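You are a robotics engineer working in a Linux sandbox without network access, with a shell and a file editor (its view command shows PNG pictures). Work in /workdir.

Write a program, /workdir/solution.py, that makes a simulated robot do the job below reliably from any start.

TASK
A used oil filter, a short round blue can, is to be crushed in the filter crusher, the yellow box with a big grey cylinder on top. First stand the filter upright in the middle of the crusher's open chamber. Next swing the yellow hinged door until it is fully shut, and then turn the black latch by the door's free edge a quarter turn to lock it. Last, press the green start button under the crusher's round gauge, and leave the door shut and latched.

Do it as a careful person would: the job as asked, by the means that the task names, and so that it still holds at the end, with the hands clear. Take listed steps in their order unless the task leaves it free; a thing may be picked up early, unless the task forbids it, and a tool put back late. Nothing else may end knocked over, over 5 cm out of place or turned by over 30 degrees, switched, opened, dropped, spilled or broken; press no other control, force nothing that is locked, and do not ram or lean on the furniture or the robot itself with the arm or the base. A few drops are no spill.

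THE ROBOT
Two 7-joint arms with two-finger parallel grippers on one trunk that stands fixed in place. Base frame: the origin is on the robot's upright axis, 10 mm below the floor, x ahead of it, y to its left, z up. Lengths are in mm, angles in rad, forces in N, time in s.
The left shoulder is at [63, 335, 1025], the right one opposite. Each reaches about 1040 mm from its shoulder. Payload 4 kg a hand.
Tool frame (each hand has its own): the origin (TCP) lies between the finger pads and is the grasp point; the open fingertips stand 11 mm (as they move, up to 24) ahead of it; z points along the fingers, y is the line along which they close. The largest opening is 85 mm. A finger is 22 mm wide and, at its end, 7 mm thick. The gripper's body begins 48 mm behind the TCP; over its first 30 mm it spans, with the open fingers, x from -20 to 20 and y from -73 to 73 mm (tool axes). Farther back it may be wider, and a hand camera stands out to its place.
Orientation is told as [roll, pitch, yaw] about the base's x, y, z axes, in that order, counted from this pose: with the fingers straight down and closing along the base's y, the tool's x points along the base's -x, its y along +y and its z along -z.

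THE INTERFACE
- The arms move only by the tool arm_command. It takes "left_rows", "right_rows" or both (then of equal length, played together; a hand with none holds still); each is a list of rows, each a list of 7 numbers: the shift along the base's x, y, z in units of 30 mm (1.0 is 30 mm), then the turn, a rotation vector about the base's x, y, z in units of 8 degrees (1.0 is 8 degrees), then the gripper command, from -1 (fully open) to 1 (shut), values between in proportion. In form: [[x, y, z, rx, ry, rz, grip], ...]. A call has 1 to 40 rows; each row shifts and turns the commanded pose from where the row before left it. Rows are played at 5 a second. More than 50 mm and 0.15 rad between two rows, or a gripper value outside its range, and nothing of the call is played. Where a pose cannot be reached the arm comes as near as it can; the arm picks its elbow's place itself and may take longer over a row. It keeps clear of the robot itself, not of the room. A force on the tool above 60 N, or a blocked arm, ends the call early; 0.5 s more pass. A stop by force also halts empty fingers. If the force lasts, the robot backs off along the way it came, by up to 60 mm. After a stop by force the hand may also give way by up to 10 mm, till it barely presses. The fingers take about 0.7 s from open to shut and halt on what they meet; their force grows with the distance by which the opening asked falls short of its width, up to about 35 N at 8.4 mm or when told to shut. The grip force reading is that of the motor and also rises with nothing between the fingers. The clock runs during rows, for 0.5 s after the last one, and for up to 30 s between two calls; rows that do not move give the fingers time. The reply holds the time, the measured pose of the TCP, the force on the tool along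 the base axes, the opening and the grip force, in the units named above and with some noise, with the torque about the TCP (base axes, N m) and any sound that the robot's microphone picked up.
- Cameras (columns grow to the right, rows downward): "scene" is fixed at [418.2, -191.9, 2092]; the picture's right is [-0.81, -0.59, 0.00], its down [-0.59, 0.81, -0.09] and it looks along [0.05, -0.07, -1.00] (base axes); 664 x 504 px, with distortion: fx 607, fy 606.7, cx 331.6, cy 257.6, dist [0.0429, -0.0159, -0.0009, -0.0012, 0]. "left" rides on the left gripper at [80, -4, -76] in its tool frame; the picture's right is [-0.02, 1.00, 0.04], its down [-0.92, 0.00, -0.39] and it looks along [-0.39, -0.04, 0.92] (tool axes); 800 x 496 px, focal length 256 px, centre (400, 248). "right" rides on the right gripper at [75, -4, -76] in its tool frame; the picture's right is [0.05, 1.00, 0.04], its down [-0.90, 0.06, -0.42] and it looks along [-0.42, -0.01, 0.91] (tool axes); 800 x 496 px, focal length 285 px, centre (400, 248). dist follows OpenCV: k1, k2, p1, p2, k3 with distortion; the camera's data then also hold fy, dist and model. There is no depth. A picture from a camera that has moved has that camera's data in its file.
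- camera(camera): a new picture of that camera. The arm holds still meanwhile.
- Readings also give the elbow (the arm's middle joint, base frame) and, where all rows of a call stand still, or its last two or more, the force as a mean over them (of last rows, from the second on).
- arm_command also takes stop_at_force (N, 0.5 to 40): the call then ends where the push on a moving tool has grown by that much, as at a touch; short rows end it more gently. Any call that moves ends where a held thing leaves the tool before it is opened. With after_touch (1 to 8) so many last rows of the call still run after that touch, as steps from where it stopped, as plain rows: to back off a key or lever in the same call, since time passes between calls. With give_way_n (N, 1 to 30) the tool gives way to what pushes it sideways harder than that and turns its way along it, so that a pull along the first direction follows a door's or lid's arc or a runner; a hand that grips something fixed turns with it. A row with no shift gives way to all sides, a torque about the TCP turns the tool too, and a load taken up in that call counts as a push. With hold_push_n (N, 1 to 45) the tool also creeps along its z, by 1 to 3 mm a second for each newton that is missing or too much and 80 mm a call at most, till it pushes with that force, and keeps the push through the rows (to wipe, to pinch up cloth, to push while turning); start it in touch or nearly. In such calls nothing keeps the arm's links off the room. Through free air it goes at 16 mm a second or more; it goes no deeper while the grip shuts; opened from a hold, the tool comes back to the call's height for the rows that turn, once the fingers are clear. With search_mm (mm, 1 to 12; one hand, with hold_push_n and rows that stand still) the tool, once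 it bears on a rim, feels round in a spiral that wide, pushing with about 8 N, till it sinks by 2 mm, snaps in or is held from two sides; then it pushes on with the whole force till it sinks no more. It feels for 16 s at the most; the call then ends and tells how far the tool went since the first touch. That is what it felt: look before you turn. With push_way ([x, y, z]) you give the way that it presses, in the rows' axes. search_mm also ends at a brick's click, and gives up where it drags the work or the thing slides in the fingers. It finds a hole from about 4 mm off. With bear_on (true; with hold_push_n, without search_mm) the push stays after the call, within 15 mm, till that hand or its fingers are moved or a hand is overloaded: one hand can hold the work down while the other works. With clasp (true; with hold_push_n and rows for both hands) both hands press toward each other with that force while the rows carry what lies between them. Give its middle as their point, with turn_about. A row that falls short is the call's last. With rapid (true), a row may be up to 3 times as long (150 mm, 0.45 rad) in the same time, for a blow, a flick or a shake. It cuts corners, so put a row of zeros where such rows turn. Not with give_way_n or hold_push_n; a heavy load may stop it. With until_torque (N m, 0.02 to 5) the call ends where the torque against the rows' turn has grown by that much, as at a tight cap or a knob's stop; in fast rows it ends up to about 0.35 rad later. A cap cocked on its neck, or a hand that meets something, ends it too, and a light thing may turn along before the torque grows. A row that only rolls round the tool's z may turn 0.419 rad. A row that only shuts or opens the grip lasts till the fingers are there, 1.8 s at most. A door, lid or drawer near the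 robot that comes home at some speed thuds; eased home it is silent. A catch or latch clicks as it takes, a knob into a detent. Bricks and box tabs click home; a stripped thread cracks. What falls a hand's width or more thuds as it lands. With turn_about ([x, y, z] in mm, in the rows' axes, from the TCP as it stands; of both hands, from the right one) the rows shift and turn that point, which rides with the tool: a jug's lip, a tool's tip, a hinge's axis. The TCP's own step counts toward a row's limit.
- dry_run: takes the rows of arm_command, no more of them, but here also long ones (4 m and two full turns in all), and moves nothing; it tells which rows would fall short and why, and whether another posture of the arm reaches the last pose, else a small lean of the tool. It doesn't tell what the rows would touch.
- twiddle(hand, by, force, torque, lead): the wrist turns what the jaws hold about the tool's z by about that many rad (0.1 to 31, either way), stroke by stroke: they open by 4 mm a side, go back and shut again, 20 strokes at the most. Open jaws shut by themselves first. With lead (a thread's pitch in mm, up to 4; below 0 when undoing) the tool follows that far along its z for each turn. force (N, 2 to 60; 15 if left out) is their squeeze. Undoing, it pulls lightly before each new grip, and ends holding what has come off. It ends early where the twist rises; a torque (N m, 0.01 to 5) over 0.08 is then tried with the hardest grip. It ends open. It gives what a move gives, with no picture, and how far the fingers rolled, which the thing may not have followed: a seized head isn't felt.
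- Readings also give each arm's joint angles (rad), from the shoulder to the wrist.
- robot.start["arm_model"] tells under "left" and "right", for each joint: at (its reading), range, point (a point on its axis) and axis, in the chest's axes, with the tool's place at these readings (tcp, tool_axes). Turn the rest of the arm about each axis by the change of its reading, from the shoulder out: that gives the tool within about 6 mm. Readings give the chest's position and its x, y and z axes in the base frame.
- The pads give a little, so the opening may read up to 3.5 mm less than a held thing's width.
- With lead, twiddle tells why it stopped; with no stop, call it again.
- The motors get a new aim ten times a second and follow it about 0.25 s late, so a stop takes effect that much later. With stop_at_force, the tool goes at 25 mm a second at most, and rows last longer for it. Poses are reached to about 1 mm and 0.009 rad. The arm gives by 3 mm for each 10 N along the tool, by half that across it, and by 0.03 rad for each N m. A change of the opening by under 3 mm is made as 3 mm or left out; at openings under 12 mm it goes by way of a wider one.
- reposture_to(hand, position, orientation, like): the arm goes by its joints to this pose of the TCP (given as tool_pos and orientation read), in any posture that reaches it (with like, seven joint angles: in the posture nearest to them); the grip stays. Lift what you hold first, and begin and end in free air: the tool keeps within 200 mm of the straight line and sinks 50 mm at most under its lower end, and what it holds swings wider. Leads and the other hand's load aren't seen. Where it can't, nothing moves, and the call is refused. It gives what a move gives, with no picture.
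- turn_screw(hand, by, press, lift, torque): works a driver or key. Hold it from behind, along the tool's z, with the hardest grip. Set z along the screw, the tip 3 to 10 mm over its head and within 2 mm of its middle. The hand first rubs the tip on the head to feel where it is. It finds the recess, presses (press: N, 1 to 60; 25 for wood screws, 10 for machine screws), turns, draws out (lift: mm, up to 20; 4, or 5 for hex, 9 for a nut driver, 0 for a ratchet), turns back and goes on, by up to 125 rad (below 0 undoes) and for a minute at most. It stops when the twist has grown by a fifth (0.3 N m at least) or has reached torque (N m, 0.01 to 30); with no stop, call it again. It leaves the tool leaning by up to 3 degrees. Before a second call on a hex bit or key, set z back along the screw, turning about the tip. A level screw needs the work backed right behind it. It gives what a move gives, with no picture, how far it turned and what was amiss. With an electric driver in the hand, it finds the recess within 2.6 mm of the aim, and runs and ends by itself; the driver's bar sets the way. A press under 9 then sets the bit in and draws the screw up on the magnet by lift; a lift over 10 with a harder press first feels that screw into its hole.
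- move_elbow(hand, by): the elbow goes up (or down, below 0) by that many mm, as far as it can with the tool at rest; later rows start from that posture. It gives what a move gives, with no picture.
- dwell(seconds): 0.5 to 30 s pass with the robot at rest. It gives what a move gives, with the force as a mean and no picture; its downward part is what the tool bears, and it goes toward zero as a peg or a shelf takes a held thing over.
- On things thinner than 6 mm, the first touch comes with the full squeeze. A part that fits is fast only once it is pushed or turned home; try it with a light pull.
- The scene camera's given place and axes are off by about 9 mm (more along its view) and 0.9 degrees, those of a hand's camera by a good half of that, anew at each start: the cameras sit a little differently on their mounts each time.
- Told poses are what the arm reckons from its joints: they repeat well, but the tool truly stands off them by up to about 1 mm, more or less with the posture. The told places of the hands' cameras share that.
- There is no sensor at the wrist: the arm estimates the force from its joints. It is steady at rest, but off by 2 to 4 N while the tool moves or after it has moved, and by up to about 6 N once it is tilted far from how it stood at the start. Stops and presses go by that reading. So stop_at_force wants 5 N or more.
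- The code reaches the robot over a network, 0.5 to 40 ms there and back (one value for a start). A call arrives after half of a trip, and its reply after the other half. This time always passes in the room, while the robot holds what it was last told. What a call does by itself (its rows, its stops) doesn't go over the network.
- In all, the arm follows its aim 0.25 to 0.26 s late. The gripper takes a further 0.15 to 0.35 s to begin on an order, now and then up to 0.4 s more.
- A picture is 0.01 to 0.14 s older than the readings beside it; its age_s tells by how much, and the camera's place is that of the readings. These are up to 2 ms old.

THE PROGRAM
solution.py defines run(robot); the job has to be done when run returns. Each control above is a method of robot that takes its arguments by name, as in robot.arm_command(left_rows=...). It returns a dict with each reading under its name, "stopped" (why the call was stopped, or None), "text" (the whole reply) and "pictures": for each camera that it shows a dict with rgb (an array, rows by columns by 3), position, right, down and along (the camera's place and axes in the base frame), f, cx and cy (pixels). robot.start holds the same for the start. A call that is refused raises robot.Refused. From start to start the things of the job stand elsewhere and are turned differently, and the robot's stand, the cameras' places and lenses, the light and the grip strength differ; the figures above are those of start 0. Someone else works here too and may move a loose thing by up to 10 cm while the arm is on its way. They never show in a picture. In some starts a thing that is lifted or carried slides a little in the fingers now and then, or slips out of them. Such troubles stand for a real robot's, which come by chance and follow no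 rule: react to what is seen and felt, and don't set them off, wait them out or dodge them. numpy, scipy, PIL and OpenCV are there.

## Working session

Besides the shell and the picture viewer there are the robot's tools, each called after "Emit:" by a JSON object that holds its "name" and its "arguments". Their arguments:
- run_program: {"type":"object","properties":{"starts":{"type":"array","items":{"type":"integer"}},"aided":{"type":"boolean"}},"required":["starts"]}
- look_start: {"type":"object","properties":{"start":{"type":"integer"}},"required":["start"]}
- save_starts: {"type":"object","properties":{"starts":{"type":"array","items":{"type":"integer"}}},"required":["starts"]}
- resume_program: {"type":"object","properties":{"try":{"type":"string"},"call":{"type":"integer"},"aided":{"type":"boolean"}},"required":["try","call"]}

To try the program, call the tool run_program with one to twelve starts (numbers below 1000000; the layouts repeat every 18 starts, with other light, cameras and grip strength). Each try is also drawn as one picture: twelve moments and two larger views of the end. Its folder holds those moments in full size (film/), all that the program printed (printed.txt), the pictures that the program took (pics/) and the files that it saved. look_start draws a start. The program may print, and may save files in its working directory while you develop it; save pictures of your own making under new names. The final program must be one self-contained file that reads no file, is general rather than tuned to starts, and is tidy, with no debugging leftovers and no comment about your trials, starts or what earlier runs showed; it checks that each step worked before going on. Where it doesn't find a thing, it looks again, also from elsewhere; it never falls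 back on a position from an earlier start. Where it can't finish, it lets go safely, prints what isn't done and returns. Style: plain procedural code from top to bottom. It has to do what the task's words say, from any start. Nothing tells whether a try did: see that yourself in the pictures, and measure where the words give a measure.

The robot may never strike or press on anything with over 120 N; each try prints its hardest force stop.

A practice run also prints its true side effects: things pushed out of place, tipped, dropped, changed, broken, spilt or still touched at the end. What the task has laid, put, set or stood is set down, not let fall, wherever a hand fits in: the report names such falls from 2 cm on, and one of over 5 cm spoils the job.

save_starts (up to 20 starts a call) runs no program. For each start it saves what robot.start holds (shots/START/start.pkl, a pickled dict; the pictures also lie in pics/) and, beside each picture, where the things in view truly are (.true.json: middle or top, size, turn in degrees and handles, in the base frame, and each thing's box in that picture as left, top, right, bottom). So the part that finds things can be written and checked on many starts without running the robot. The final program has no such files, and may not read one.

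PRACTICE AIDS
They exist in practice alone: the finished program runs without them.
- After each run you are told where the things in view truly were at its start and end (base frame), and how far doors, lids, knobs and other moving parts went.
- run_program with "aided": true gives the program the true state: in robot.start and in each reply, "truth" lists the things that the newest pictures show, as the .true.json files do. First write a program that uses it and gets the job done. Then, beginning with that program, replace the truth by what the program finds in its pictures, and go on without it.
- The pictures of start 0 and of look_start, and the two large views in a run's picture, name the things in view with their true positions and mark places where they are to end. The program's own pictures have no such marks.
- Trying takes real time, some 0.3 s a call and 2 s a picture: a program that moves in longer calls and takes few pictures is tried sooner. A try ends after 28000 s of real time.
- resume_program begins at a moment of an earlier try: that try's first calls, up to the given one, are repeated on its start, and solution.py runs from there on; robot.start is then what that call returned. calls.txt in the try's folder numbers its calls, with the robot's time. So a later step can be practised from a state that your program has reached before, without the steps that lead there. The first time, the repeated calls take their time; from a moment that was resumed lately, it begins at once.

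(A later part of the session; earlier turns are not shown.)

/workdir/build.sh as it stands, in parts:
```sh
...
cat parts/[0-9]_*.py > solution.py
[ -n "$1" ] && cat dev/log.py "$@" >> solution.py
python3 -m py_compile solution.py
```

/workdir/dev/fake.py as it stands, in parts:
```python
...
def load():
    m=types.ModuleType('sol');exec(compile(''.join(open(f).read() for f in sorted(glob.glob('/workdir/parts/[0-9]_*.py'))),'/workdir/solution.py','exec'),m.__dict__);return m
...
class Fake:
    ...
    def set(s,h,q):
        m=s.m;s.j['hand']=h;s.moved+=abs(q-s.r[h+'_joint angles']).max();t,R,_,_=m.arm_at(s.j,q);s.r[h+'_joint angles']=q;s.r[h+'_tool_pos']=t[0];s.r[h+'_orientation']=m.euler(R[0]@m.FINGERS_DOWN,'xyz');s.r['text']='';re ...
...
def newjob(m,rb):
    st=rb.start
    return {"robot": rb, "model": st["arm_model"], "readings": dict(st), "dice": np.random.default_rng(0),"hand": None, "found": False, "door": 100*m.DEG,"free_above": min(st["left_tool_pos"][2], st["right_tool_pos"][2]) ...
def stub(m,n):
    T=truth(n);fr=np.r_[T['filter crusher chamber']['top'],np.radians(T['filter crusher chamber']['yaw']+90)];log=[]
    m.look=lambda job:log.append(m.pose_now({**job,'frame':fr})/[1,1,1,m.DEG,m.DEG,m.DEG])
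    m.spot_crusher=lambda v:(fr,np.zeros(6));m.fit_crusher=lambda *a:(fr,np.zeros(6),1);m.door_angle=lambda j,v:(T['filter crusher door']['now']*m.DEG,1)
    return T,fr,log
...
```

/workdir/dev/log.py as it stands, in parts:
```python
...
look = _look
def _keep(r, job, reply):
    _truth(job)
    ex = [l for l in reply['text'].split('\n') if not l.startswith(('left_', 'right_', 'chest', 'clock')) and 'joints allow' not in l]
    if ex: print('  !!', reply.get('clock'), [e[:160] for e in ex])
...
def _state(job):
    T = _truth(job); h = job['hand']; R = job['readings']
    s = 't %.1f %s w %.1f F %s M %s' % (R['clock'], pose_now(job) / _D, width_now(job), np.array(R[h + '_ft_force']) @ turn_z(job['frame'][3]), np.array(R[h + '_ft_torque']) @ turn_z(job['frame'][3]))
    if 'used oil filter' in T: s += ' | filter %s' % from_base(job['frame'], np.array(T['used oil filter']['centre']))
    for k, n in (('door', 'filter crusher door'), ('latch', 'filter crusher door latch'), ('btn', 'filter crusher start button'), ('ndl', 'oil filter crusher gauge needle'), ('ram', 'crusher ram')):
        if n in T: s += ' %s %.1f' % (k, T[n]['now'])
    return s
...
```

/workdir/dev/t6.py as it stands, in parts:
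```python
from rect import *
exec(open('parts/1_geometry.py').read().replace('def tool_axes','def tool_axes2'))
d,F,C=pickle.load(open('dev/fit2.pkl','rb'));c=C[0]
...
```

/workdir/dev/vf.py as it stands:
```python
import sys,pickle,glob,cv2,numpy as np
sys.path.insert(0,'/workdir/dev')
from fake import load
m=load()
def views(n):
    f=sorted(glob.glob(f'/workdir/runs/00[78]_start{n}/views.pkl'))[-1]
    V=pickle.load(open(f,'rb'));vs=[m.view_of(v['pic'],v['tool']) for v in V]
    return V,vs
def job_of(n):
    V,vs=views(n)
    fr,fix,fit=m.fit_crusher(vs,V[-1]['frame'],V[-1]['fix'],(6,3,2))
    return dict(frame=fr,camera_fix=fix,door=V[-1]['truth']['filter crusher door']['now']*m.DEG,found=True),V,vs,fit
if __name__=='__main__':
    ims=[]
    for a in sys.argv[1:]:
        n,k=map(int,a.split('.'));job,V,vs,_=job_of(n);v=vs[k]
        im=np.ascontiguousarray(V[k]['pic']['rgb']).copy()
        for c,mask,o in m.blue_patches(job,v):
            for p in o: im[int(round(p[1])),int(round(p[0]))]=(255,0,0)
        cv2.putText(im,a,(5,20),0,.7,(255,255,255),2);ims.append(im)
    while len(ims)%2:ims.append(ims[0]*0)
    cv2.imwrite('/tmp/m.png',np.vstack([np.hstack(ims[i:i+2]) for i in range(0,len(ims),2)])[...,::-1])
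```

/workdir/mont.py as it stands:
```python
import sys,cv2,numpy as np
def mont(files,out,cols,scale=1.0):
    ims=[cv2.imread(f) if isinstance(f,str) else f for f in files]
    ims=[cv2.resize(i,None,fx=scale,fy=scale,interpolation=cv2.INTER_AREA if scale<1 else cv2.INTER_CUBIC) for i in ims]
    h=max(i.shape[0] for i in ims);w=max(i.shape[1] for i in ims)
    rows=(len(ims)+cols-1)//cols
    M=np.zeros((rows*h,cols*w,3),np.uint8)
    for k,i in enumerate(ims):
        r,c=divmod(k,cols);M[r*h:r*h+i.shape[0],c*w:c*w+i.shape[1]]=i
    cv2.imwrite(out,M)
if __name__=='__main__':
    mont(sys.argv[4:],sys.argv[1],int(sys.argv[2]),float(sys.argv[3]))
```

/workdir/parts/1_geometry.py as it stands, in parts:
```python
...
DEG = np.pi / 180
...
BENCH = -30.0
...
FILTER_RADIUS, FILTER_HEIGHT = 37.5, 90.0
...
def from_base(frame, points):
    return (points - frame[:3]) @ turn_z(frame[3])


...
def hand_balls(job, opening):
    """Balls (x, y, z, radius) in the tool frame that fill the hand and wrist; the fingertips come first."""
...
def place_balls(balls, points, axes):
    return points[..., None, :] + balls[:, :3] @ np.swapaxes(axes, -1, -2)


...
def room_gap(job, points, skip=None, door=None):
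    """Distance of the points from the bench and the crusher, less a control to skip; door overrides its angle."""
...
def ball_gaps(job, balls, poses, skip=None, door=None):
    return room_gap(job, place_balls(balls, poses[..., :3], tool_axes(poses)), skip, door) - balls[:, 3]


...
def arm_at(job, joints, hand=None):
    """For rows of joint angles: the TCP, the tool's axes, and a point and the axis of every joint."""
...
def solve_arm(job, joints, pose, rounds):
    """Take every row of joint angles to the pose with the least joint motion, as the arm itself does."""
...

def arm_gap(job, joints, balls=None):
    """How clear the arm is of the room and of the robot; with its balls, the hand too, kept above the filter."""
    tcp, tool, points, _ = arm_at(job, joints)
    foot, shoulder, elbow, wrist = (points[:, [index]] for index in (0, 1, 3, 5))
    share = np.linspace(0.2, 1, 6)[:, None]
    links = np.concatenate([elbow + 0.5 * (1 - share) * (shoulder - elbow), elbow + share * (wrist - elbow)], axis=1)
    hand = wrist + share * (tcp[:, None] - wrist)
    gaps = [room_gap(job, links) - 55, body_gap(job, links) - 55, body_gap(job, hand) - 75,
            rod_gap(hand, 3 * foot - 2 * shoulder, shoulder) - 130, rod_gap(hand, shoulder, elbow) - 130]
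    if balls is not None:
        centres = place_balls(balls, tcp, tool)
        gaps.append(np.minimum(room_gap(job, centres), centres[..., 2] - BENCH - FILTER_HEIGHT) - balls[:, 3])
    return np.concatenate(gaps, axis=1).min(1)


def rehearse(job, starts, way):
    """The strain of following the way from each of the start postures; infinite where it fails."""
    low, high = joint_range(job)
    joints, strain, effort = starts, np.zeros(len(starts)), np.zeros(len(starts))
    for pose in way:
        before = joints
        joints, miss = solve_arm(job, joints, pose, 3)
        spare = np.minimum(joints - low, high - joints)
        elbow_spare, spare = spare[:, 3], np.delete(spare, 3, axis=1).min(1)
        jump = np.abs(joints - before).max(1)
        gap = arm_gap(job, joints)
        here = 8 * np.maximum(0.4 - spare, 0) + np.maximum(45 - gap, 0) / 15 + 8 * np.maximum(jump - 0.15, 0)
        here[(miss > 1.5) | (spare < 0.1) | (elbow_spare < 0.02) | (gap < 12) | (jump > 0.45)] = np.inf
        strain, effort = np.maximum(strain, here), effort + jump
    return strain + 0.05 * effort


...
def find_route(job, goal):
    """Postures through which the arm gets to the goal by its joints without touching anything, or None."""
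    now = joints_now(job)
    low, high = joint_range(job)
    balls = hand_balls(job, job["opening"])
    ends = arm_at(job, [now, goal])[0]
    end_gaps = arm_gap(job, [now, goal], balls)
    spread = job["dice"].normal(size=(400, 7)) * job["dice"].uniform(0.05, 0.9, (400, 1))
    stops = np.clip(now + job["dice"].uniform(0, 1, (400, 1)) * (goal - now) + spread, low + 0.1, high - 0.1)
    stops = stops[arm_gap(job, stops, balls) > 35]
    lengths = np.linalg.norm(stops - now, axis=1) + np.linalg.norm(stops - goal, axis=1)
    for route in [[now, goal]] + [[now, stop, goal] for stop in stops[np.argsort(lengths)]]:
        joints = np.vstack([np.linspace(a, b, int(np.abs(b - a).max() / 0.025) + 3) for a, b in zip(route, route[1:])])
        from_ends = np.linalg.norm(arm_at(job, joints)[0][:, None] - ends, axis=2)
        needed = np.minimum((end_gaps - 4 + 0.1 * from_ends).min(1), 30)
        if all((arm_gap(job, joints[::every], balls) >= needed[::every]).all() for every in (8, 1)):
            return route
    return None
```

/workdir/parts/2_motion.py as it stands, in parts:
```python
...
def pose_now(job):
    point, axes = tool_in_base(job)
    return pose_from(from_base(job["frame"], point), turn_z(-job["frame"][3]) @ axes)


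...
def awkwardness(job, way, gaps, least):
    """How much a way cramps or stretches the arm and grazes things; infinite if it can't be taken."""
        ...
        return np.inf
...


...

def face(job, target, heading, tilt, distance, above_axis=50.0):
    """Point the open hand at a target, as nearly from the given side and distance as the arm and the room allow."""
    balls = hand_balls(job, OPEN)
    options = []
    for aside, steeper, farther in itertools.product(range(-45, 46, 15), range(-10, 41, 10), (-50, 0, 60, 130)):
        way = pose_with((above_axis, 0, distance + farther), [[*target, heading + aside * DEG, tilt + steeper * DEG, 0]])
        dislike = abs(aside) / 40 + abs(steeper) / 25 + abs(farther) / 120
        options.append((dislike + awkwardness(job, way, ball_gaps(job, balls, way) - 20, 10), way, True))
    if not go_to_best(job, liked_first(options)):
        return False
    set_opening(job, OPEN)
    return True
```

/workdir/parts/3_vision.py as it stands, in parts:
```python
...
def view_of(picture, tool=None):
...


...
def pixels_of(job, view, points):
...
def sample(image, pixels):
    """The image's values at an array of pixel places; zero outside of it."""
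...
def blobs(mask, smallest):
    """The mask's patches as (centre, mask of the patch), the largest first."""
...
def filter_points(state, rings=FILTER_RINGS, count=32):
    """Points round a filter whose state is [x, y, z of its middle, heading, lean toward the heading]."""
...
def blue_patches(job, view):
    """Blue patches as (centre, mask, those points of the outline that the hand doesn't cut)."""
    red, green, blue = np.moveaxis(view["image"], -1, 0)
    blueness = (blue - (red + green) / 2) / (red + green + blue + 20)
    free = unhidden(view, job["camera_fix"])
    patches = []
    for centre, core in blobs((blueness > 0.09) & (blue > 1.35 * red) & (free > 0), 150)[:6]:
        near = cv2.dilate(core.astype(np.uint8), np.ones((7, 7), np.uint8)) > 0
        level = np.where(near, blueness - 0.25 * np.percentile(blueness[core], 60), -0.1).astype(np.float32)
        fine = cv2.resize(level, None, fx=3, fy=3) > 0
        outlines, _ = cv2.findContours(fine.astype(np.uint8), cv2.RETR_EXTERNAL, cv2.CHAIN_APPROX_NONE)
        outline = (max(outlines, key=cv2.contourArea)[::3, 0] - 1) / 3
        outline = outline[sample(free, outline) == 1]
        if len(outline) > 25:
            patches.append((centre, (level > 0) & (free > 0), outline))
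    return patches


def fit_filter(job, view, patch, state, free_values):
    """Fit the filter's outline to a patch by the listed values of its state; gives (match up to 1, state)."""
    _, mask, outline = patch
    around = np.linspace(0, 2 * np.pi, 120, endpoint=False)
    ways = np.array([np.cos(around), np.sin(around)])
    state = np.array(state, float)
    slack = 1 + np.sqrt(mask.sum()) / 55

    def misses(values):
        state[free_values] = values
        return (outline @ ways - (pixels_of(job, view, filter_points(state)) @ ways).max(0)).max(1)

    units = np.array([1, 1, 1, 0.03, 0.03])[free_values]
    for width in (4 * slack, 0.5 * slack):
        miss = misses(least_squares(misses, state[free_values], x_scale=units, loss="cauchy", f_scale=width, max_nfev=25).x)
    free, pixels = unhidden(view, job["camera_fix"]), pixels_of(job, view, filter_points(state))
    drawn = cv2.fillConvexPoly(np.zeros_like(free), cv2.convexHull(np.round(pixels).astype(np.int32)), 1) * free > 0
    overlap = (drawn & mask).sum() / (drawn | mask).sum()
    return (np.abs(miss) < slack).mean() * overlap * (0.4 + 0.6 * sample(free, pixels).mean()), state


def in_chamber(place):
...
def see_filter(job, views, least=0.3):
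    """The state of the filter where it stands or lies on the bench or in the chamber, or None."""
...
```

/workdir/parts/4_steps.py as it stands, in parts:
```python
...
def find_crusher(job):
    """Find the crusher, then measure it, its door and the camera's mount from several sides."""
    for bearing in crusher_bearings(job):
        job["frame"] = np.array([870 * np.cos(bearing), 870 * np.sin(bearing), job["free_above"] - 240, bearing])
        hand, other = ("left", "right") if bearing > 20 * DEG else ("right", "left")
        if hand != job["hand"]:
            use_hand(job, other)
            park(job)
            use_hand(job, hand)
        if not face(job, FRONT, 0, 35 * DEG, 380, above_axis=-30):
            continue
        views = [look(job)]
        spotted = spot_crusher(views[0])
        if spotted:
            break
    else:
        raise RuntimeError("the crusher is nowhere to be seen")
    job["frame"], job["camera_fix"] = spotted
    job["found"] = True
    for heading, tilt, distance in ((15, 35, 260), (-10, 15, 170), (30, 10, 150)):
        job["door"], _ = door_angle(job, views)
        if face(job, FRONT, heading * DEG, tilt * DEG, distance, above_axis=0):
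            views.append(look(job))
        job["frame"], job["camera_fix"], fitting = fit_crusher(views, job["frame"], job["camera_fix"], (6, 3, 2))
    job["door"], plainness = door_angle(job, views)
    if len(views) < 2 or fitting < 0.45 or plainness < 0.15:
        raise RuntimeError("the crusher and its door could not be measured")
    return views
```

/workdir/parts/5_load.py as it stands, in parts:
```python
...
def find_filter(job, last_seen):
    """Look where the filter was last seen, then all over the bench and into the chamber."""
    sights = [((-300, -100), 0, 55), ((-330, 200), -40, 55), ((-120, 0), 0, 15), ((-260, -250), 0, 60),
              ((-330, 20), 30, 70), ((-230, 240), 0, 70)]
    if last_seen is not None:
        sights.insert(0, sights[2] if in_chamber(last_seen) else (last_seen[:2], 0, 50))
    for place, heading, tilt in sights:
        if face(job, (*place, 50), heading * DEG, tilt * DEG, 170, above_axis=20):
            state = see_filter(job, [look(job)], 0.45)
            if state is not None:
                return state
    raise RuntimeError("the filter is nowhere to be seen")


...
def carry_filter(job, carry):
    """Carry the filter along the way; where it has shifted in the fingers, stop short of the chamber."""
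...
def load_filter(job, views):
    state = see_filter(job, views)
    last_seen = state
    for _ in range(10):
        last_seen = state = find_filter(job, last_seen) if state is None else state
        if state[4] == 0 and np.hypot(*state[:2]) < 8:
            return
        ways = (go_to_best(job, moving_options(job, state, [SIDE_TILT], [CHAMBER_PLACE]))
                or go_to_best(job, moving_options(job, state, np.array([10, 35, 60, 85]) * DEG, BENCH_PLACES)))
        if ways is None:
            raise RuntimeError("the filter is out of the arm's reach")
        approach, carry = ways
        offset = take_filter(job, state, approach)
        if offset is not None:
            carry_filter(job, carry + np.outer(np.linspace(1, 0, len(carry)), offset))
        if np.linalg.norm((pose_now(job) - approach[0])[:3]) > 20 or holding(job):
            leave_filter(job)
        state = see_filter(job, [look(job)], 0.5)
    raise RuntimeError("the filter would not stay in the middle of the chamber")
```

View /tmp/m.png

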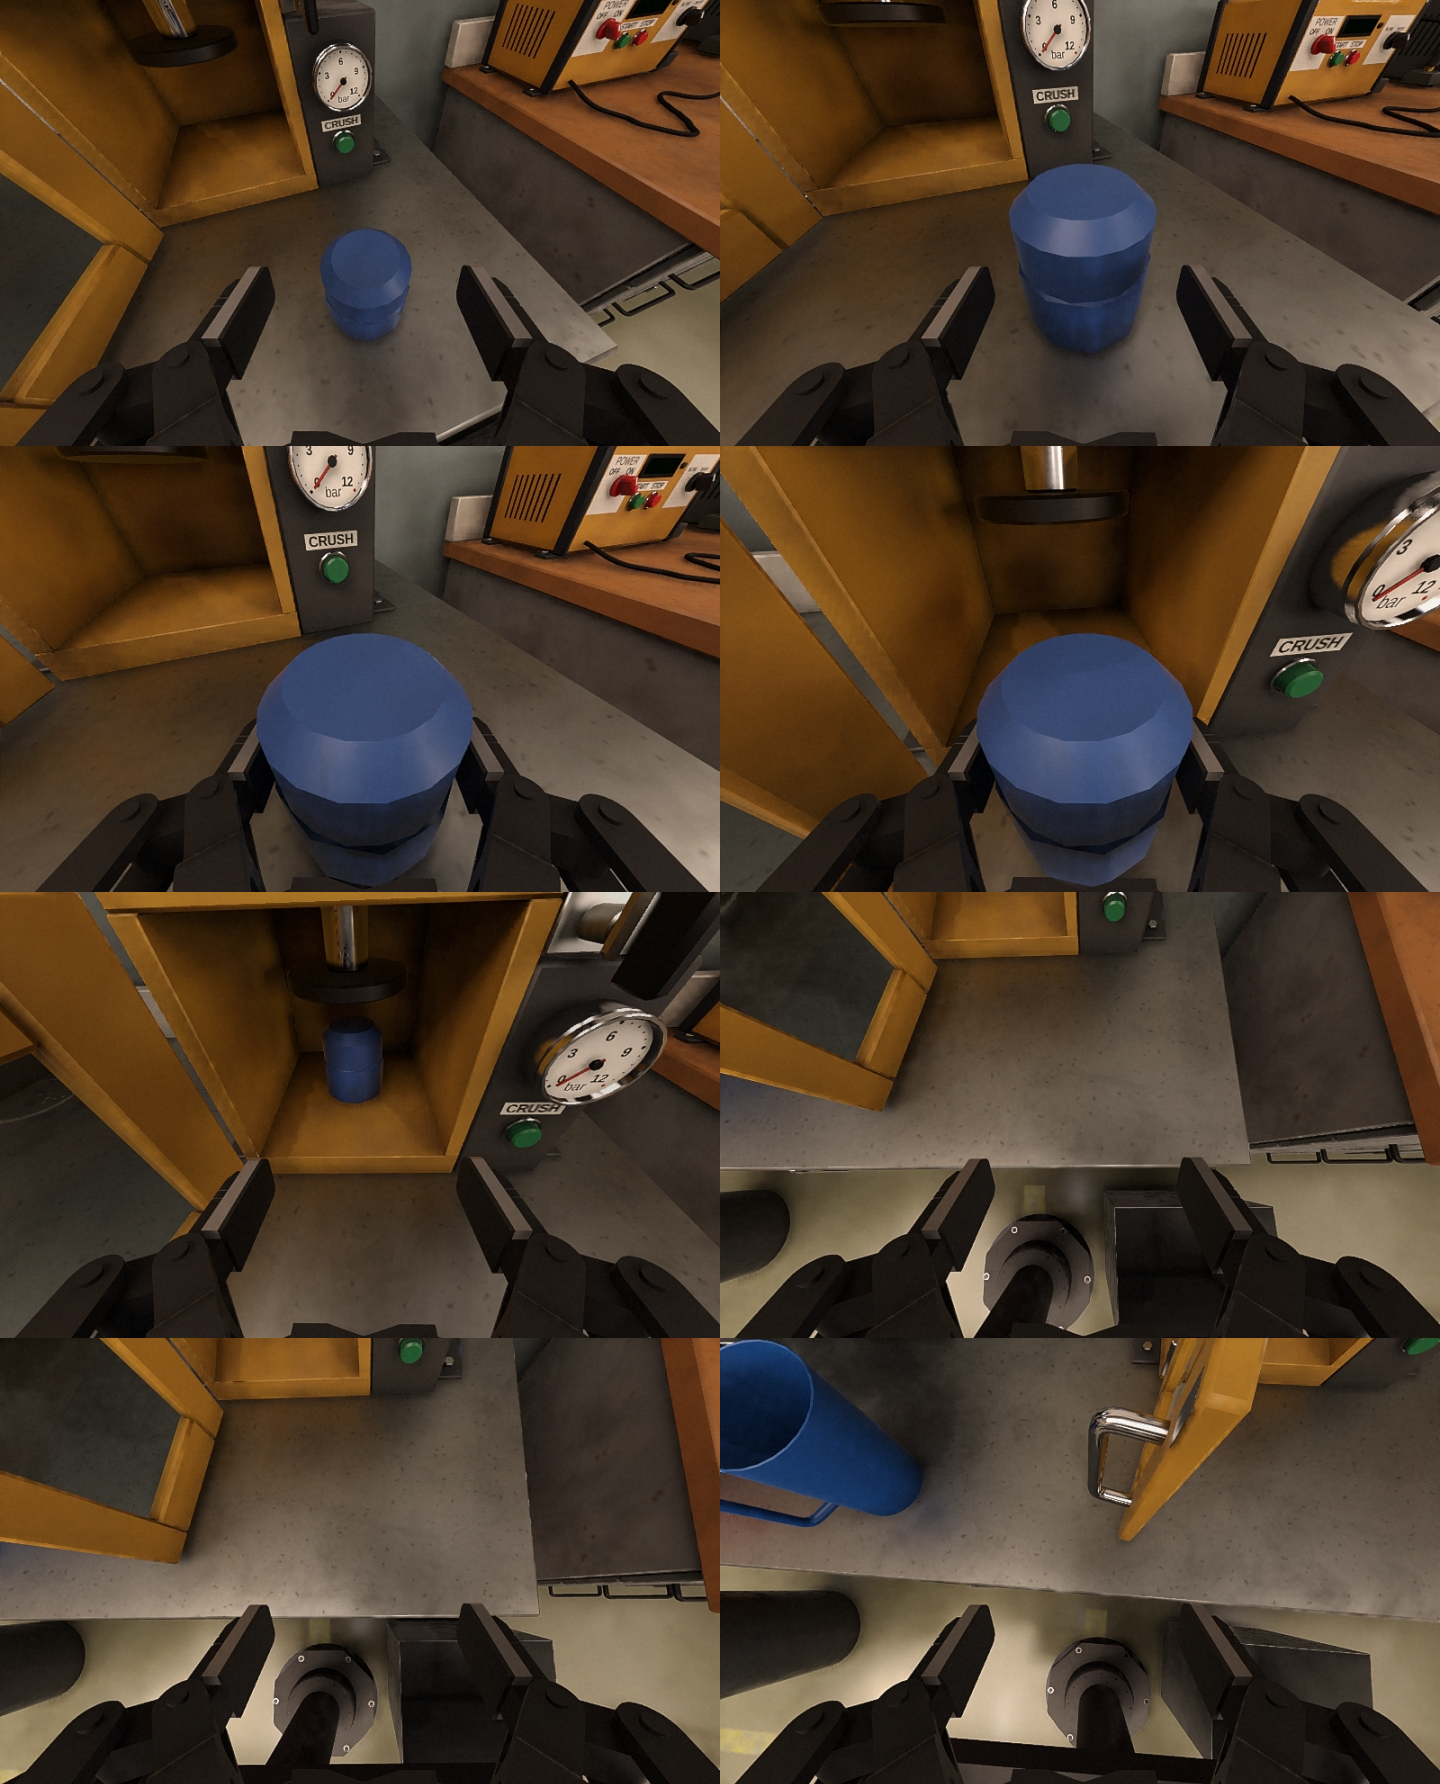

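```bash
cd /workdir && cat > dev/vz.py <<'E'
from vf import *
ims=[]
def get(a):
    r,k=a.split('.');V=pickle.load(open(f'/workdir/runs/{r}/views.pkl','rb'))[int(k)]
    return V,m.view_of(V['pic'],V['tool']),dict(frame=V['frame'],camera_fix=V['fix'],door=V['door'],found=True)
if __name__=='__main__':
  for a in sys.argv[1:]:
    V,v,job=get(a)
    F=m.from_base(job['frame'],np.array(V['truth']['used oil filter']['centre'])) if 'used oil filter' in V['truth'] else np.array([0,0,25])
    px=m.pixels_of(job,v,m.filter_points(np.r_[F[:2],F[2]+20,0,0]));c=(px.max(0)+px.min(0))/2;r=np.ptp(px,axis=0).max()*.75;S=160/r
    M=np.array([[S,0,160-S*c[0]],[0,S,160-S*c[1]]])
    im=cv2.warpAffine(v['image'],M,(320,320),flags=cv2.INTER_CUBIC);R,G,B=np.moveaxis(im,-1,0);bl=(B-(R+G)/2)/(R+G+B+20)
    im=(255*(np.clip(im,0,255)/255)**.6).astype(np.uint8)
    for _,mask,o in m.blue_patches(job,v):
        for p in o: cv2.circle(im,tuple(((p-c)*S+160).astype(int).tolist()),1,(255,0,0),-1)
    cv2.polylines(im,[cv2.convexHull(((px-c)*S+160).astype(np.int32))],True,(0,255,0))
    cv2.putText(im,a,(5,20),0,.6,(255,255,255),1);ims+=[im,cv2.applyColorMap(np.clip(128+bl*320,0,255).astype(np.uint8),cv2.COLORMAP_JET)]
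    print(a,F,m.see_filter(job,[v]))
  while len(ims)%4:ims.append(ims[0]*0)
  cv2.imwrite('/tmp/m.png',np.vstack([np.hstack(ims[i:i+4]) for i in range(0,len(ims),4)])[...,::-1])
E
python3 dev/vz.py 009_start1.8 009_start1.7
```

```text
009_start1.8 [-0.8  1.3 25.7] [ 6.5  2.4 45.   0.   0. ]
009_start1.7 [-174.9    0.8   38.7] None
```

View /tmp/m.png

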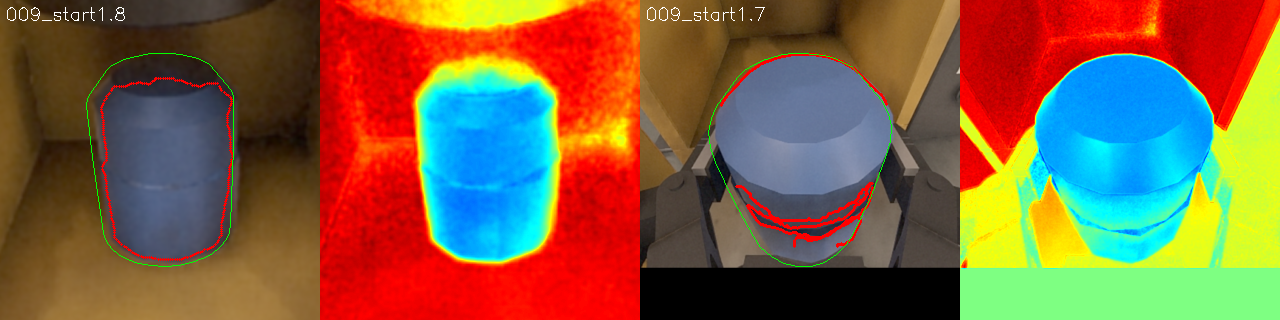

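```bash
cd /workdir && grep -n "reposture" runs/009_start1/calls.txt | sed -n 28,40p | cut -c1-400; cat > dev/t7.py <<'E'
from plan import *
m=load();rb=Fake(m,1);job=newjob(m,rb);T,fr,log=stub(m,1);m.find_crusher(job)
q,_=m.solve_arm(job,np.array([[0.8,0.4,-0.5,1.5,0.8,1.1,-1.4]]),np.array([-443.7,190.4,177.8,4.8,55.2,0])*D,20);rb.set('right',q[0]);job['readings'].update(rb.r)
fr_=m.find_route
def w(job,g):
    r=fr_(job,g)
    if r is not None:
        J=np.vstack([np.linspace(a,b,14) for a,b in zip(r,r[1:])]);B=m.hand_balls(job,85);t,R,_,_=m.arm_at(job,J)
        print(np.c_[t,(m.room_gap(job,m.place_balls(B,t,R))-B[:,3]).min(1),m.arm_gap(job,J,B)])
    return r
m.find_route=w
m.face(job,(-120,0,50),0,15*m.DEG,170,above_axis=20)
E
python3 dev/t7.py
```

```text
56:56 108.1 s reposture_to
59:59 111.3 s reposture_to
60:60 113.2 s reposture_to
63:63 116.8 s reposture_to
64:64 118.4 s reposture_to
65:65 120.5 s reposture_to
66:66 122.5 s reposture_to
67:67 124.5 s reposture_to
68:68 126.5 s reposture_to
69:69 128.9 s reposture_to
70:70 130.2 s reposture_to
71:71 131.5 s reposture_to
72:72 134.3 s reposture_to
[[-443.7  190.4  177.8   58.3   58.3]
 [-417.6  156.   159.6   52.2   52.2]
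 [-393.9  123.5  145.7   24.2   24.2]
 [-372.6   93.7  135.2   -3.    -3. ]
 [-353.6   67.3  127.3   -3.4   -3.4]
 [-336.7   44.7  121.3    6.1    6.1]
 [-321.9   26.1  116.4   17.8   17.8]
 [-309.3   11.7  112.    29.7   28.3]
 [-299.     1.3  107.4   39.4   24.5]
 [-291.2   -5.3  102.2   47.    17.1]
 [-286.1   -8.3   96.4   52.3    7.5]
 [-283.9   -8.1   89.7   54.2   -1.8]
 [-285.    -5.2   82.4   54.7  -10.6]
 [-289.4   -0.    74.7   54.5  -18.8]]
```

```bash
cd /workdir && python3 - <<'E'
p='parts/1_geometry.py';s=open(p).read()
s=s.replace('''def arm_gap(job, joints, balls=None):
    """How clear the arm is of the room and of the robot; with its balls, the hand too, kept above the filter."""''','''def arm_gaps(job, joints, balls=None):
    """How clear the arm is of the room and the robot; with its balls, also the hand of the room and the filter's height."""''')
s=s.replace('''        gaps.append(np.minimum(room_gap(job, centres), centres[..., 2] - BENCH - FILTER_HEIGHT) - balls[:, 3])
    return np.concatenate(gaps, axis=1).min(1)''','''        gaps += [room_gap(job, centres) - balls[:, 3], centres[..., 2] - balls[:, 3] - BENCH - FILTER_HEIGHT]
    return np.column_stack([gap.min(1) for gap in gaps])''')
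s=s.replace("gap = arm_gap(job, joints)\n","gap = arm_gaps(job, joints).min(1)\n")
s=s.replace("end_gaps = arm_gap(job,","end_gaps = arm_gaps(job,").replace("stops[arm_gap(job, stops, balls) > 35]","stops[arm_gaps(job, stops, balls).min(1) > 35]")
s=s.replace("[:, None] - ends, axis=2)","[:, None] - ends, axis=2, keepdims=True)").replace("0.1 * from_ends","0.15 * from_ends").replace("all((arm_gap(job","all((arm_gaps(job")
open(p,'w').write(s)

p='parts/2_motion.py';s=open(p).read()
s=s.replace('''        options.append((dislike + awkwardness(job, way, ball_gaps(job, balls, way) - 20, 10), way, True))''','''        if way[0, 2] > BENCH + FILTER_HEIGHT + 50:
            options.append((dislike + awkwardness(job, way, ball_gaps(job, balls, way) - 20, 10), way, True))''')
open(p,'w').write(s)

p='parts/3_vision.py';s=open(p).read()
a=s.index("    for centre, core in blobs((blueness > 0.09)");b=s.index("def fit_filter")
s=s[:a]+'''    cores = blobs((blueness > 0.09) & (blue > 1.35 * red) & (free > 0), 150)[:5]
    for (centre, core), rim in itertools.product(cores, (0.06, -0.1)):      # its rim before grey, and before yellow
        near = cv2.distanceTransform((~core).astype(np.uint8), cv2.DIST_L2, 3) < (4 if rim > 0 else 14)
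        level = np.where(near, blueness - rim, -0.1).astype(np.float32)
        fine = cv2.resize(level, None, fx=3, fy=3) > 0
        outlines, _ = cv2.findContours(fine.astype(np.uint8), cv2.RETR_EXTERNAL, cv2.CHAIN_APPROX_NONE)
        outline = (max(outlines, key=cv2.contourArea)[::3, 0] - 1) / 3
        outline = outline[sample(free, outline) == 1]
        if len(outline) > 25 and (rim > 0 or (level[near & ~core] < 0).mean() > 0.4):
            patches.append((centre, (level > 0) & (free > 0), outline))
    return patches


'''+s[b:]
open(p,'w').write(s)

p='parts/5_load.py';s=open(p).read()
a=s.index("    sights = [");b=s.index("            state = see_filter(job, [look(job)], 0.45)")
s=s[:a]+'''    sights = [((-300, -100, 60), 0, 40), ((-330, 200, 60), -30, 40), ((-60, -10, 80), 0, 15),
              ((-260, -250, 60), 0, 45), ((-330, 20, 60), 30, 60), ((-230, 240, 60), 0, 55)]
    if last_seen is not None:
        sights.insert(0, sights[2] if in_chamber(last_seen) else ((*last_seen[:2], 60), 0, 35))
    for place, heading, tilt in sights:
        if face(job, place, heading * DEG, tilt * DEG, 170):
'''+s[b:]
s=s.replace("        state = see_filter(job, [look(job)], 0.5)\n","        state = see_filter(job, [look(job)], 0.45)\n")
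s=s.replace("            carry_filter(job, carry + np.outer(np.linspace(1, 0, len(carry)), offset))\n","            carry_filter(job, carry + np.outer(np.linspace(1, 0, len(carry)), offset))\n            last_seen = pose_now(job)\n")
open(p,'w').write(s)
p='parts/2_motion.py';s=open(p).read();s=s.replace("above_axis=50.0","above_axis=0.0");open(p,'w').write(s)
p='parts/4_steps.py';s=open(p).read();s=s.replace(", above_axis=0)",")");open(p,'w').write(s)
p='dev/log.py';s=open(p).read();s=s.replace("'chest', 'clock'","'chest', 'clock', 'stops so far'");open(p,'w').write(s)
E
grep -n "arm_gap(" parts/*; ./build.sh dev/tail_exp.py
```

```text
(no output)
```

Emit:
{"name": "run_program", "arguments": {"starts": [1], "aided": true}}

```text
start 1: the program ran to its end; ended at 199 s after 138 calls; force stops 0; side effects: none; picture: runs/010_start1/film.png
truly, at the start (base frame, mm): used oil filter middle [577.0, -226.0, 897.0], turned -66.0 degrees; filter crusher chamber top [890.0, -115.0, 902.0], turned -91.0 degrees; filter crusher door middle [638.0, 16.0, 994.0], turned to 102.4 degrees (shut 0.0, open 110.0); filter crusher door latch middle [732.0, -239.0, 1093.0], turned to 90.0 degrees (shut 0.0, open 90.0); filter crusher start button middle [760.0, -267.0, 942.0], slid to -0.0 (shut 0.0, open 5.0); filter dome middle [577.0, -226.0, 936.0], slid to 0.0 (shut 0.0, open 38.0)
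truly, at the end (base frame, mm): used oil filter middle [887.0, -116.0, 927.0], turned -47.0 degrees; filter crusher chamber top [890.0, -115.0, 902.0], turned -91.0 degrees; filter crusher door middle [757.0, -116.0, 994.0], turned to -0.0 degrees (shut 0.0, open 110.0); filter crusher door latch middle [733.0, -234.0, 1088.0], turned to -0.0 degrees (shut 0.0, open 90.0); filter crusher start button middle [760.0, -267.0, 942.0], slid to -0.0 (shut 0.0, open 5.0); oil filter crusher gauge needle middle [744.0, -261.0, 1016.0], turned to 0.0 degrees (shut 0.0, open 270.0); filter dome middle [887.0, -116.0, 928.0], slid to 38.0 (shut 0.0, open 38.0); crusher ram middle [890.0, -115.0, 1083.0], slid to 0.1 (shut 0.0, open 85.0)
truly, parts that move: filter crusher door turns from 0 (shut) to 110 (open) degrees: 102.4 at the start, 0 to 102.4 on the way, -0 at the end; filter crusher door latch turns from 0 (shut) to 90 (open) degrees: 90 at the start, -0 to 90 on the way, -0 at the end; filter crusher start button slides from 0 (shut) to 5 (open) mm: -0 at the start, -0 to 5 on the way, -0 at the end; filter dome slides from 0 (shut) to 38 (open) mm: 0 at the start, 0 to 38 on the way, 38 at the end; oil filter crusher gauge needle turns from 0 (shut) to 270 (open) degrees: -0 at the start, -0 to 168 on the way, 0 at the end; crusher ram slides from 0 (shut) to 85 (open) mm: 0.1 at the start, 0.1 to 79.6 on the way, 0.1 at the end
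 filter [-4.5  1.6 24.4] door -0.0 latch -0.0 btn 3.3 ndl 165.2 ram 5.2
  look 23 t 174.6 [-155.7 -154.4   37.5    0.2   15.1    0.1] q [ 0.3  0.8  0.2  2.1 -0.2 -1.  -0.1]
       filter [-4.5  1.6 24.4] door -0.0 latch -0.0 btn 3.1 ndl 168.0 ram 20.9
  play 1 {'stop_at_force': 30} True t 175.3 [-153.8 -154.4   37.5    0.1   15.1    0.1] w 0.0 F [-5.9  2.1 -1.4] M [-0.4 -0.2 -0.2] | filter [-4.5  1.6 24.4] door -0.0 latch -0.0 btn 4.8 ndl 167.5 ram 31.2
  look 24 t 176.4 [-153.9 -154.4   37.5    0.1   15.     0.1] q [ 0.3  0.8  0.2  2.1 -0.2 -1.  -0.1]
       filter [-4.5  1.6 24.4] door -0.0 latch -0.0 btn 4.8 ndl 166.9 ram 44.7
  play 1 {'stop_at_force': 30} True t 177.2 [-153.5 -154.4   37.5    0.1   15.1    0.1] w 0.0 F [-12.8   1.6   0. ] M [-0.4 -0.2 -0.2] | filter [-4.5  1.6 24.4] door -0.0 latch -0.0 btn 5.0 ndl 166.3 ram 54.8
  look 25 t 178.3 [-153.5 -154.4   37.5    0.1   15.     0.1] q [ 0.3  0.8  0.2  2.1 -0.2 -1.  -0.1]
       filter [-4.5  1.6 24.4] door -0.0 latch -0.0 btn 5.0 ndl 165.4 ram 70.5
  play 1 {'stop_at_force': 30} True t 179.0 [-153.4 -154.4   37.5    0.1   15.1    0.1] w 0.0 F [-20.    1.4   1.1] M [-0.4 -0.3 -0.2] | filter [-4.5  1.6 24.4] door -0.0 latch -0.0 btn 5.0 ndl 165.2 ram 79.3
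  look 26 t 180.1 [-153.4 -154.4   37.5    0.1   15.     0.1] q [ 0.3  0.8  0.2  2.1 -0.2 -1.  -0.1]
       filter [-4.5  1.6 24.4] door -0.0 latch -0.0 btn 5.0 ndl 164.0 ram 79.6
  play 8 {} True t 182.2 [-221.5 -154.8  106.9    0.2   15.1    0.1] w 0.0 F [ 0.3  1.9 -1.4] M [-0.1 -0.  -0.1] | filter [-4.5  1.6 24.4] door -0.0 latch -0.0 btn -0.0 ndl 0.0 ram 52.7
  play 3 {} True t 184.2 [-221.4 -154.8  107.1    0.2   15.1    0.1] w 85.2 F [ 0.5  1.8 -1.5] M [-0.1 -0.  -0.1] | filter [-4.5  1.6 24.4] door -0.0 latch -0.0 btn -0.0 ndl 0.0 ram 0.1
  look 27 t 185.3 [-221.4 -154.8  107.1    0.2   15.1    0.1] q [ 0.4  0.5  0.2  2.3 -0.2 -1.  -0. ]
       filter [-4.5  1.6 24.4] door -0.0 latch -0.0 btn -0.0 ndl 0.0 ram 0.1
  look 28 t 188.9 [-221.4 -154.8  107.1    0.2   15.1    0.1] q [ 0.4  0.5  0.2  2.3 -0.2 -1.  -0. ]
       filter [-4.5  1.6 24.4] door -0.0 latch -0.0 btn -0.0 ndl 0.0 ram 0.1
  look 29 t 192.5 [-221.4 -154.8  107.1    0.2   15.1    0.1] q [ 0.4  0.5  0.2  2.3 -0.2 -1.  -0. ]
       filter [-4.5  1.6 24.4] door -0.0 latch -0.0 btn -0.0 ndl 0.0 ram 0.1
  look 30 t 196.2 [-221.4 -154.8  107.1    0.2   15.1    0.1] q [ 0.4  0.5  0.2  2.3 -0.2 -1.  -0. ]
       filter [-4.5  1.6 24.4] door -0.0 latch -0.0 btn -0.0 ndl 0.0 ram 0.1
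```

```bash
cd /workdir && cut -c1-260 runs/010_start1/printed.txt | grep -v '^       filter' | sed -n '12,75p'; python3 mont.py /tmp/m.png 2 0.9 $(ls runs/010_start1/pics/*_right.png | sed -n '11p;13p;19p;20p;21p;22p;25p;28p')
```

```text
     fit 0.51 [-312.2 -116.2   15.     0.     0. ]
     fit 0.34 [-318.3 -125.5   45.     0.     0. ]
  seen [-311.6 -116.4   15.     0.     0. ]
  look 4 t 62.0 [-364.9  -97.1  117.9  -19.8   21.9    0.3] q [ 0.5  0.4 -0.4  2.3 -1.4 -1.2  0.5]
     fit 0.96 [-310.4 -117.    15.     0.     0. ]
  seen [-310.4 -117.    15.     0.     0. ]
  play 7 {'stop_at_force': 15} True t 66.4 [-350.2 -102.3   30.7  -19.8   10.    -0.1] w 85.2 F [ 0.9  1.9 -0.5] M [-0.1  0.1 -0.1] | filter [-311.9 -115.3   -5.6] door 102.4 latch 90.0 btn -0.0 ndl -0.0 ram 0.1
  look 5 t 67.5 [-350.1 -102.3   30.6  -19.8   10.    -0.1] q [ 0.7  0.9 -0.3  2.3 -1.2 -1.6  0. ]
     fit 0.95 [-309.6 -117.    15.     0.     0. ]
  seen [-309.6 -117.    15.     0.     0. ]
  play 3 {'stop_at_force': 15} True t 69.9 [-312.4 -116.6   23.3  -19.8   10.    -0.1] w 85.2 F [-0.4  2.9 -1.5] M [-0.4  0.1 -0.2] | filter [-311.9 -115.3   -5.6] door 102.4 latch 90.0 btn -0.0 ndl -0.0 ram 0.1
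  play 3 {} True t 71.6 [-312.6 -116.5   23.5  -19.8   10.    -0.1] w 74.4 F [-0.6  2.9 -1.2] M [-0.4  0.1 -0.2] | filter [-311.9 -115.3   -5.6] door 102.4 latch 90.0 btn -0.0 ndl -0.0 ram 0.1
  look 6 t 72.7 [-312.6 -116.5   23.5  -19.8   10.    -0.1] q [ 0.6  0.9 -0.2  2.3 -1.1 -1.6  0.1]
  play 16 {} True t 76.5 [-176.4   -0.5   65.5   -7.5   10.1   -0. ] w 74.4 F [ 0.2  2.5 -4.7] M [-0.4  0.  -0.2] | filter [-176.5    0.7   36.4] door 102.4 latch 90.0 btn -0.0 ndl -0.0 ram 0.1
  look 7 t 77.6 [-176.3   -0.3   65.9   -7.5   10.    -0. ] q [ 0.5  0.8 -0.2  1.9 -0.9 -1.2  0.4]
  play 15 {'stop_at_force': 15} True t 85.0 [-3.7 -0.2 61.2  0.1  9.9  0.1] w 74.4 F [ 0.1  1.7 -4.5] M [-0.3 -0.  -0.2] | filter [-3.5  1.6 32.4] door 102.4 latch 90.0 btn -0.0 ndl -0.0 ram 0.1
  !! 87.8 ["stopped in row 11 (right hand): the force on the tool changed by as much as was asked; the commanded pose now lies on the row's line, as far along as the tool g"]
  play 11 {'stop_at_force': 6} False t 87.8 [-3.6 -0.6 53.3  0.1 10.  -0.1] w 74.4 F [ 0.5  1.2 -0.4] M [-0.1  0.2  0. ] | filter [-3.5  1.6 24.4] door 102.4 latch 90.0 btn -0.0 ndl -0.0 ram 0.1
  play 3 {} True t 89.5 [-4.1 -0.5 53.1  0.  10.  -0.1] w 85.2 F [ 0.4  0.8 -0.7] M [-0.   0.1  0.1] | filter [-4.5  1.6 24.4] door 102.4 latch 90.0 btn -0.0 ndl -0.0 ram 0.1
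  play 21 {} True t 94.3 [-220.3  -15.2  110.1    0.1   15.     0.2] w 85.2 F [ 0.7  1.9 -0.2] M [-0.2  0.2 -0.2] | filter [-4.5  1.6 24.4] door 102.4 latch 90.0 btn -0.0 ndl -0.0 ram 0.1
  look 8 t 95.4 [-220.   -15.1  109.9    0.    15.     0.2] q [ 0.4  0.6 -0.2  2.1 -0.8 -1.   0.4]
     fit 0.84 [36.2  2.5 15.   0.   0. ]
     fit 0.37 [ 2.   3.3 45.   0.   0. ]
     fit 0.34 [33.9  5.1 15.   0.   0. ]
     fit 0.66 [-0.4 -0.5 45.   0.   0. ]
  seen [-0.4 -0.5 45.   0.   0. ]
DOOR
  play 3 {} True t 98.0 [-220.   -15.1  110.     0.    15.     0.2] w 0.0 F [ 0.5  1.8 -0.2] M [-0.2  0.2 -0.3] | filter [-4.5  1.6 24.4] door 102.4 latch 90.0 btn -0.0 ndl -0.0 ram 0.1
  play 10 {} True t 109.2 [-328.3  184.3  188.1  -38.9   18.9   -0.2] w 0.0 F [0.1 1.2 1.3] M [0.  0.4 0. ] | filter [-4.5  1.6 24.4] door 102.4 latch 90.0 btn -0.0 ndl -0.0 ram 0.1
  look 9 t 110.3 [-328.1  184.2  187.7  -38.9   18.9   -0.2] q [ 1.3  1.   0.5  0.8 -2.3 -1.6  1.4]
  play 10 {} True t 112.8 [-332.5   70.9  188.3  -38.8   20.9    0.2] w 0.0 F [ 0.7  2.6 -0.5] M [-0.2  0.3 -0.2] | filter [-4.5  1.6 24.4] door 71.4 latch 90.0 btn -0.0 ndl -0.0 ram 0.1
  look 10 t 114.0 [-332.5   71.1  187.8  -38.9   20.9    0.2] q [ 1.3  0.7  0.5  1.4 -2.2 -1.3  1.2]
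  play 10 {} True t 116.5 [-271.8  -24.2  188.9  -35.8   22.3   -0. ] w 0.0 F [-0.8  1.  -0.3] M [-0.2  0.4  0.3] | filter [-4.5  1.6 24.4] door 36.3 latch 90.0 btn -0.0 ndl -0.0 ram 0.1
  look 11 t 117.6 [-271.8  -24.2  189.2  -35.7   22.3    0. ] q [ 1.2  0.6  0.6  1.6 -2.1 -1.   1.2]
  play 9 {} True t 120.1 [-177.6  -64.8  189.1  -34.3   22.9   -0. ] w 0.0 F [0.4 1.9 1.4] M [-0.1  0.4 -0.2] | filter [-4.5  1.6 24.4] door 4.0 latch 90.0 btn -0.0 ndl -0.0 ram 0.1
  look 12 t 121.2 [-177.8  -65.   189.3  -34.3   22.9    0. ] q [ 1.   0.7  0.6  1.4 -2.1 -0.9  1.3]
  !! 122.0 ['heard: click']
  play 1 {'stop_at_force': 30} True t 122.0 [-172.8  -65.2  187.8  -34.4   22.9   -0.1] w 0.0 F [-0.1  1.6  0.4] M [-0.2  0.3  0. ] | filter [-4.5  1.6 24.4] door 0.0 latch 90.0 btn -0.0 ndl -0.0 ram 0.1
  look 13 t 123.1 [-172.1  -65.   188.8  -34.2   22.9    0. ] q [ 1.   0.7  0.6  1.4 -2.1 -0.9  1.3]
  play 1 {'stop_at_force': 30} True t 123.8 [-169.1  -64.6  188.7  -34.3   22.9    0. ] w 0.0 F [-0.1  0.7 -0.5] M [-0.3  0.1  0.1] | filter [-4.5  1.6 24.4] door 0.0 latch 90.0 btn -0.0 ndl -0.0 ram 0.1
  look 14 t 124.9 [-169.2  -64.7  188.6  -34.2   22.9    0. ] q [ 1.   0.7  0.6  1.4 -2.1 -0.9  1.3]
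  play 1 {'stop_at_force': 30} True t 125.7 [-166.3  -64.7  188.8  -34.3   22.9    0. ] w 0.0 F [-0.5  1.1 -0.3] M [-0.3  0.1  0. ] | filter [-4.5  1.6 24.4] door 0.0 latch 90.0 btn -0.0 ndl -0.0 ram 0.1
  look 15 t 126.8 [-166.4  -64.8  188.9  -34.2   22.9    0. ] q [ 0.9  0.7  0.6  1.4 -2.1 -0.9  1.3]
  play 1 {'stop_at_force': 30} True t 127.5 [-164.3  -64.7  189.1  -34.3   22.9    0. ] w 0.0 F [-2.7  0.8  0.7] M [-0.2  0.1  0. ] | filter [-4.5  1.6 24.4] door -0.0 latch 90.0 btn -0.0 ndl -0.0 ram 0.1
  look 16 t 128.6 [-164.2  -64.7  189.1  -34.3   22.8   -0. ] q [ 0.9  0.7  0.6  1.4 -2.1 -0.9  1.3]
  play 1 {'stop_at_force': 30} True t 129.3 [-163.3  -64.8  189.1  -34.4   22.9    0. ] w 0.0 F [-7.5  1.1  0.6] M [-0.2  0.1 -0.1] | filter [-4.5  1.6 24.4] door -0.0 latch 90.0 btn -0.0 ndl -0.0 ram 0.1
  look 17 t 130.5 [-163.3  -64.8  189.1  -34.4   22.9    0. ] q [ 0.9  0.7  0.6  1.4 -2.1 -0.9  1.3]
  play 6 {} True t 132.2 [-216.6  -39.   208.1  -34.3   22.9    0. ] w 0.0 F [0.2 1.2 0.8] M [ 0.1  0.3 -0.1] | filter [-4.5  1.6 24.4] door -0.0 latch 90.0 btn -0.0 ndl -0.0 ram 0.1
  look 18 t 133.3 [-216.2  -39.2  207.9  -34.2   22.9    0. ] q [ 1.1  0.6  0.6  1.5 -2.1 -1.   1.3]
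LATCH
  play 3 {} True t 135.0 [-216.2  -39.2  208.   -34.1   23.4    0.1] w 24.0 F [-0.1  1.5  1. ] M [ 0.   0.2 -0.1] | filter [-4.5  1.6 24.4] door -0.0 latch 90.0 btn -0.0 ndl -0.0 ram 0.1
  look 19 t 145.3 [-225.2 -127.1  186.     0.1   -0.     0. ] q [ 0.5  0.5  0.3  2.3 -0.3 -1.2 -0. ]
  play 4 {'stop_at_force': 12} True t 147.8 [-179.5 -127.2  186.1   -0.    -0.     0. ] w 24.0 F [-0.7  1.8 -1. ] M [-0.3 -0.1 -0.1] | filter [-4.5  1.6 24.4] door -0.0 latch 90.0 btn -0.0 ndl -0.0 ram 0.1
  play 3 {} True t 149.6 [-179.5 -126.7  186.     0.2   -0.     0. ] w 8.8 F [-1.2  3.7 -0.4] M [-0.2 -0.5 -0.1] | filter [-4.5  1.6 24.4] door -0.0 latch 90.0 btn -0.0 ndl -0.0 ram 0.1
  play 7 {} True t 151.5 [-179.6 -126.6  186.1    0.2    0.   -28.4] w 9.2 F [ 0.9  4.  -1.2] M [ 0.5 -0.5 -0.1] | filter [-4.5  1.6 24.4] door -0.0 latch 62.0 btn -0.0 ndl -0.0 ram 0.1
  play 7 {} True t 153.4 [-179.6 -126.3  186.1    0.1   -0.   -62.7] w 9.2 F [ 2.4  2.9 -2.1] M [0.3 0.1 0. ] | filter [-4.5  1.6 24.4] door -0.0 latch 27.6 btn -0.0 ndl -0.0 ram 0.1
  play 6 {} True t 155.1 [-179.7 -126.2  186.1    0.2   -0.1  -90.6] w 9.2 F [ 3.3  4.9 -2.6] M [ 1.3 -0.2  0.1] | filter [-4.5  1.6 24.4] door -0.0 latch -0.0 btn -0.0 ndl -0.0 ram 0.1
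  play 3 {} True t 156.6 [-179.6 -127.1  185.9   -0.1    0.1  -92.9] w 23.6 F [ 1.2  2.9 -2.6] M [-0.1 -0.1 -0.4] | filter [-4.5  1.6 24.4] door -0.0 latch -0.0 btn -0.0 ndl -0.0 ram 0.1
  play 4 {} True t 157.9 [-219.9 -127.   186.8    0.     0.1  -92.8] w 23.6 F [ 1.7  2.2 -1.6] M [-0.  -0.2 -0.1] | filter [-4.5  1.6 24.4] door -0.0 latch -0.0 btn -0.0 ndl -0.0 ram 0.1
  look 20 t 159.0 [-219.5 -127.   186.4   -0.1    0.1  -92.9] q [ 0.9  0.6  0.8  2.3 -0.2 -1.1  1.3]
BUTTON
  play 3 {} True t 160.8 [-219.5 -127.   186.4   -0.1    0.1  -92.9] w 0.0 F [ 1.6  2.2 -1.6] M [-0.  -0.2 -0.1] | filter [-4.5  1.6 24.4] door -0.0 latch -0.0 btn -0.0 ndl -0.0 ram 0.1
  play 8 {} True t 168.9 [-167.4 -154.9   37.6    0.2   15.     0.1] w 0.0 F [-1.5  1.2  0.1] M [-0.3  0.1 -0. ] | filter [-4.5  1.6 24.4] door -0.0 latch -0.0 btn -0.0 ndl -0.0 ram 0.1
  play 1 {'stop_at_force': 30} True t 169.8 [-159.8 -154.6   37.3    0.1   15.1    0.1] w 0.0 F [-1.5  2.8 -1.3] M [-0.4 -0.1 -0.2] | filter [-4.5  1.6 24.4] door -0.0 latch -0.0 btn -0.0 ndl -0.0 ram 0.1
```

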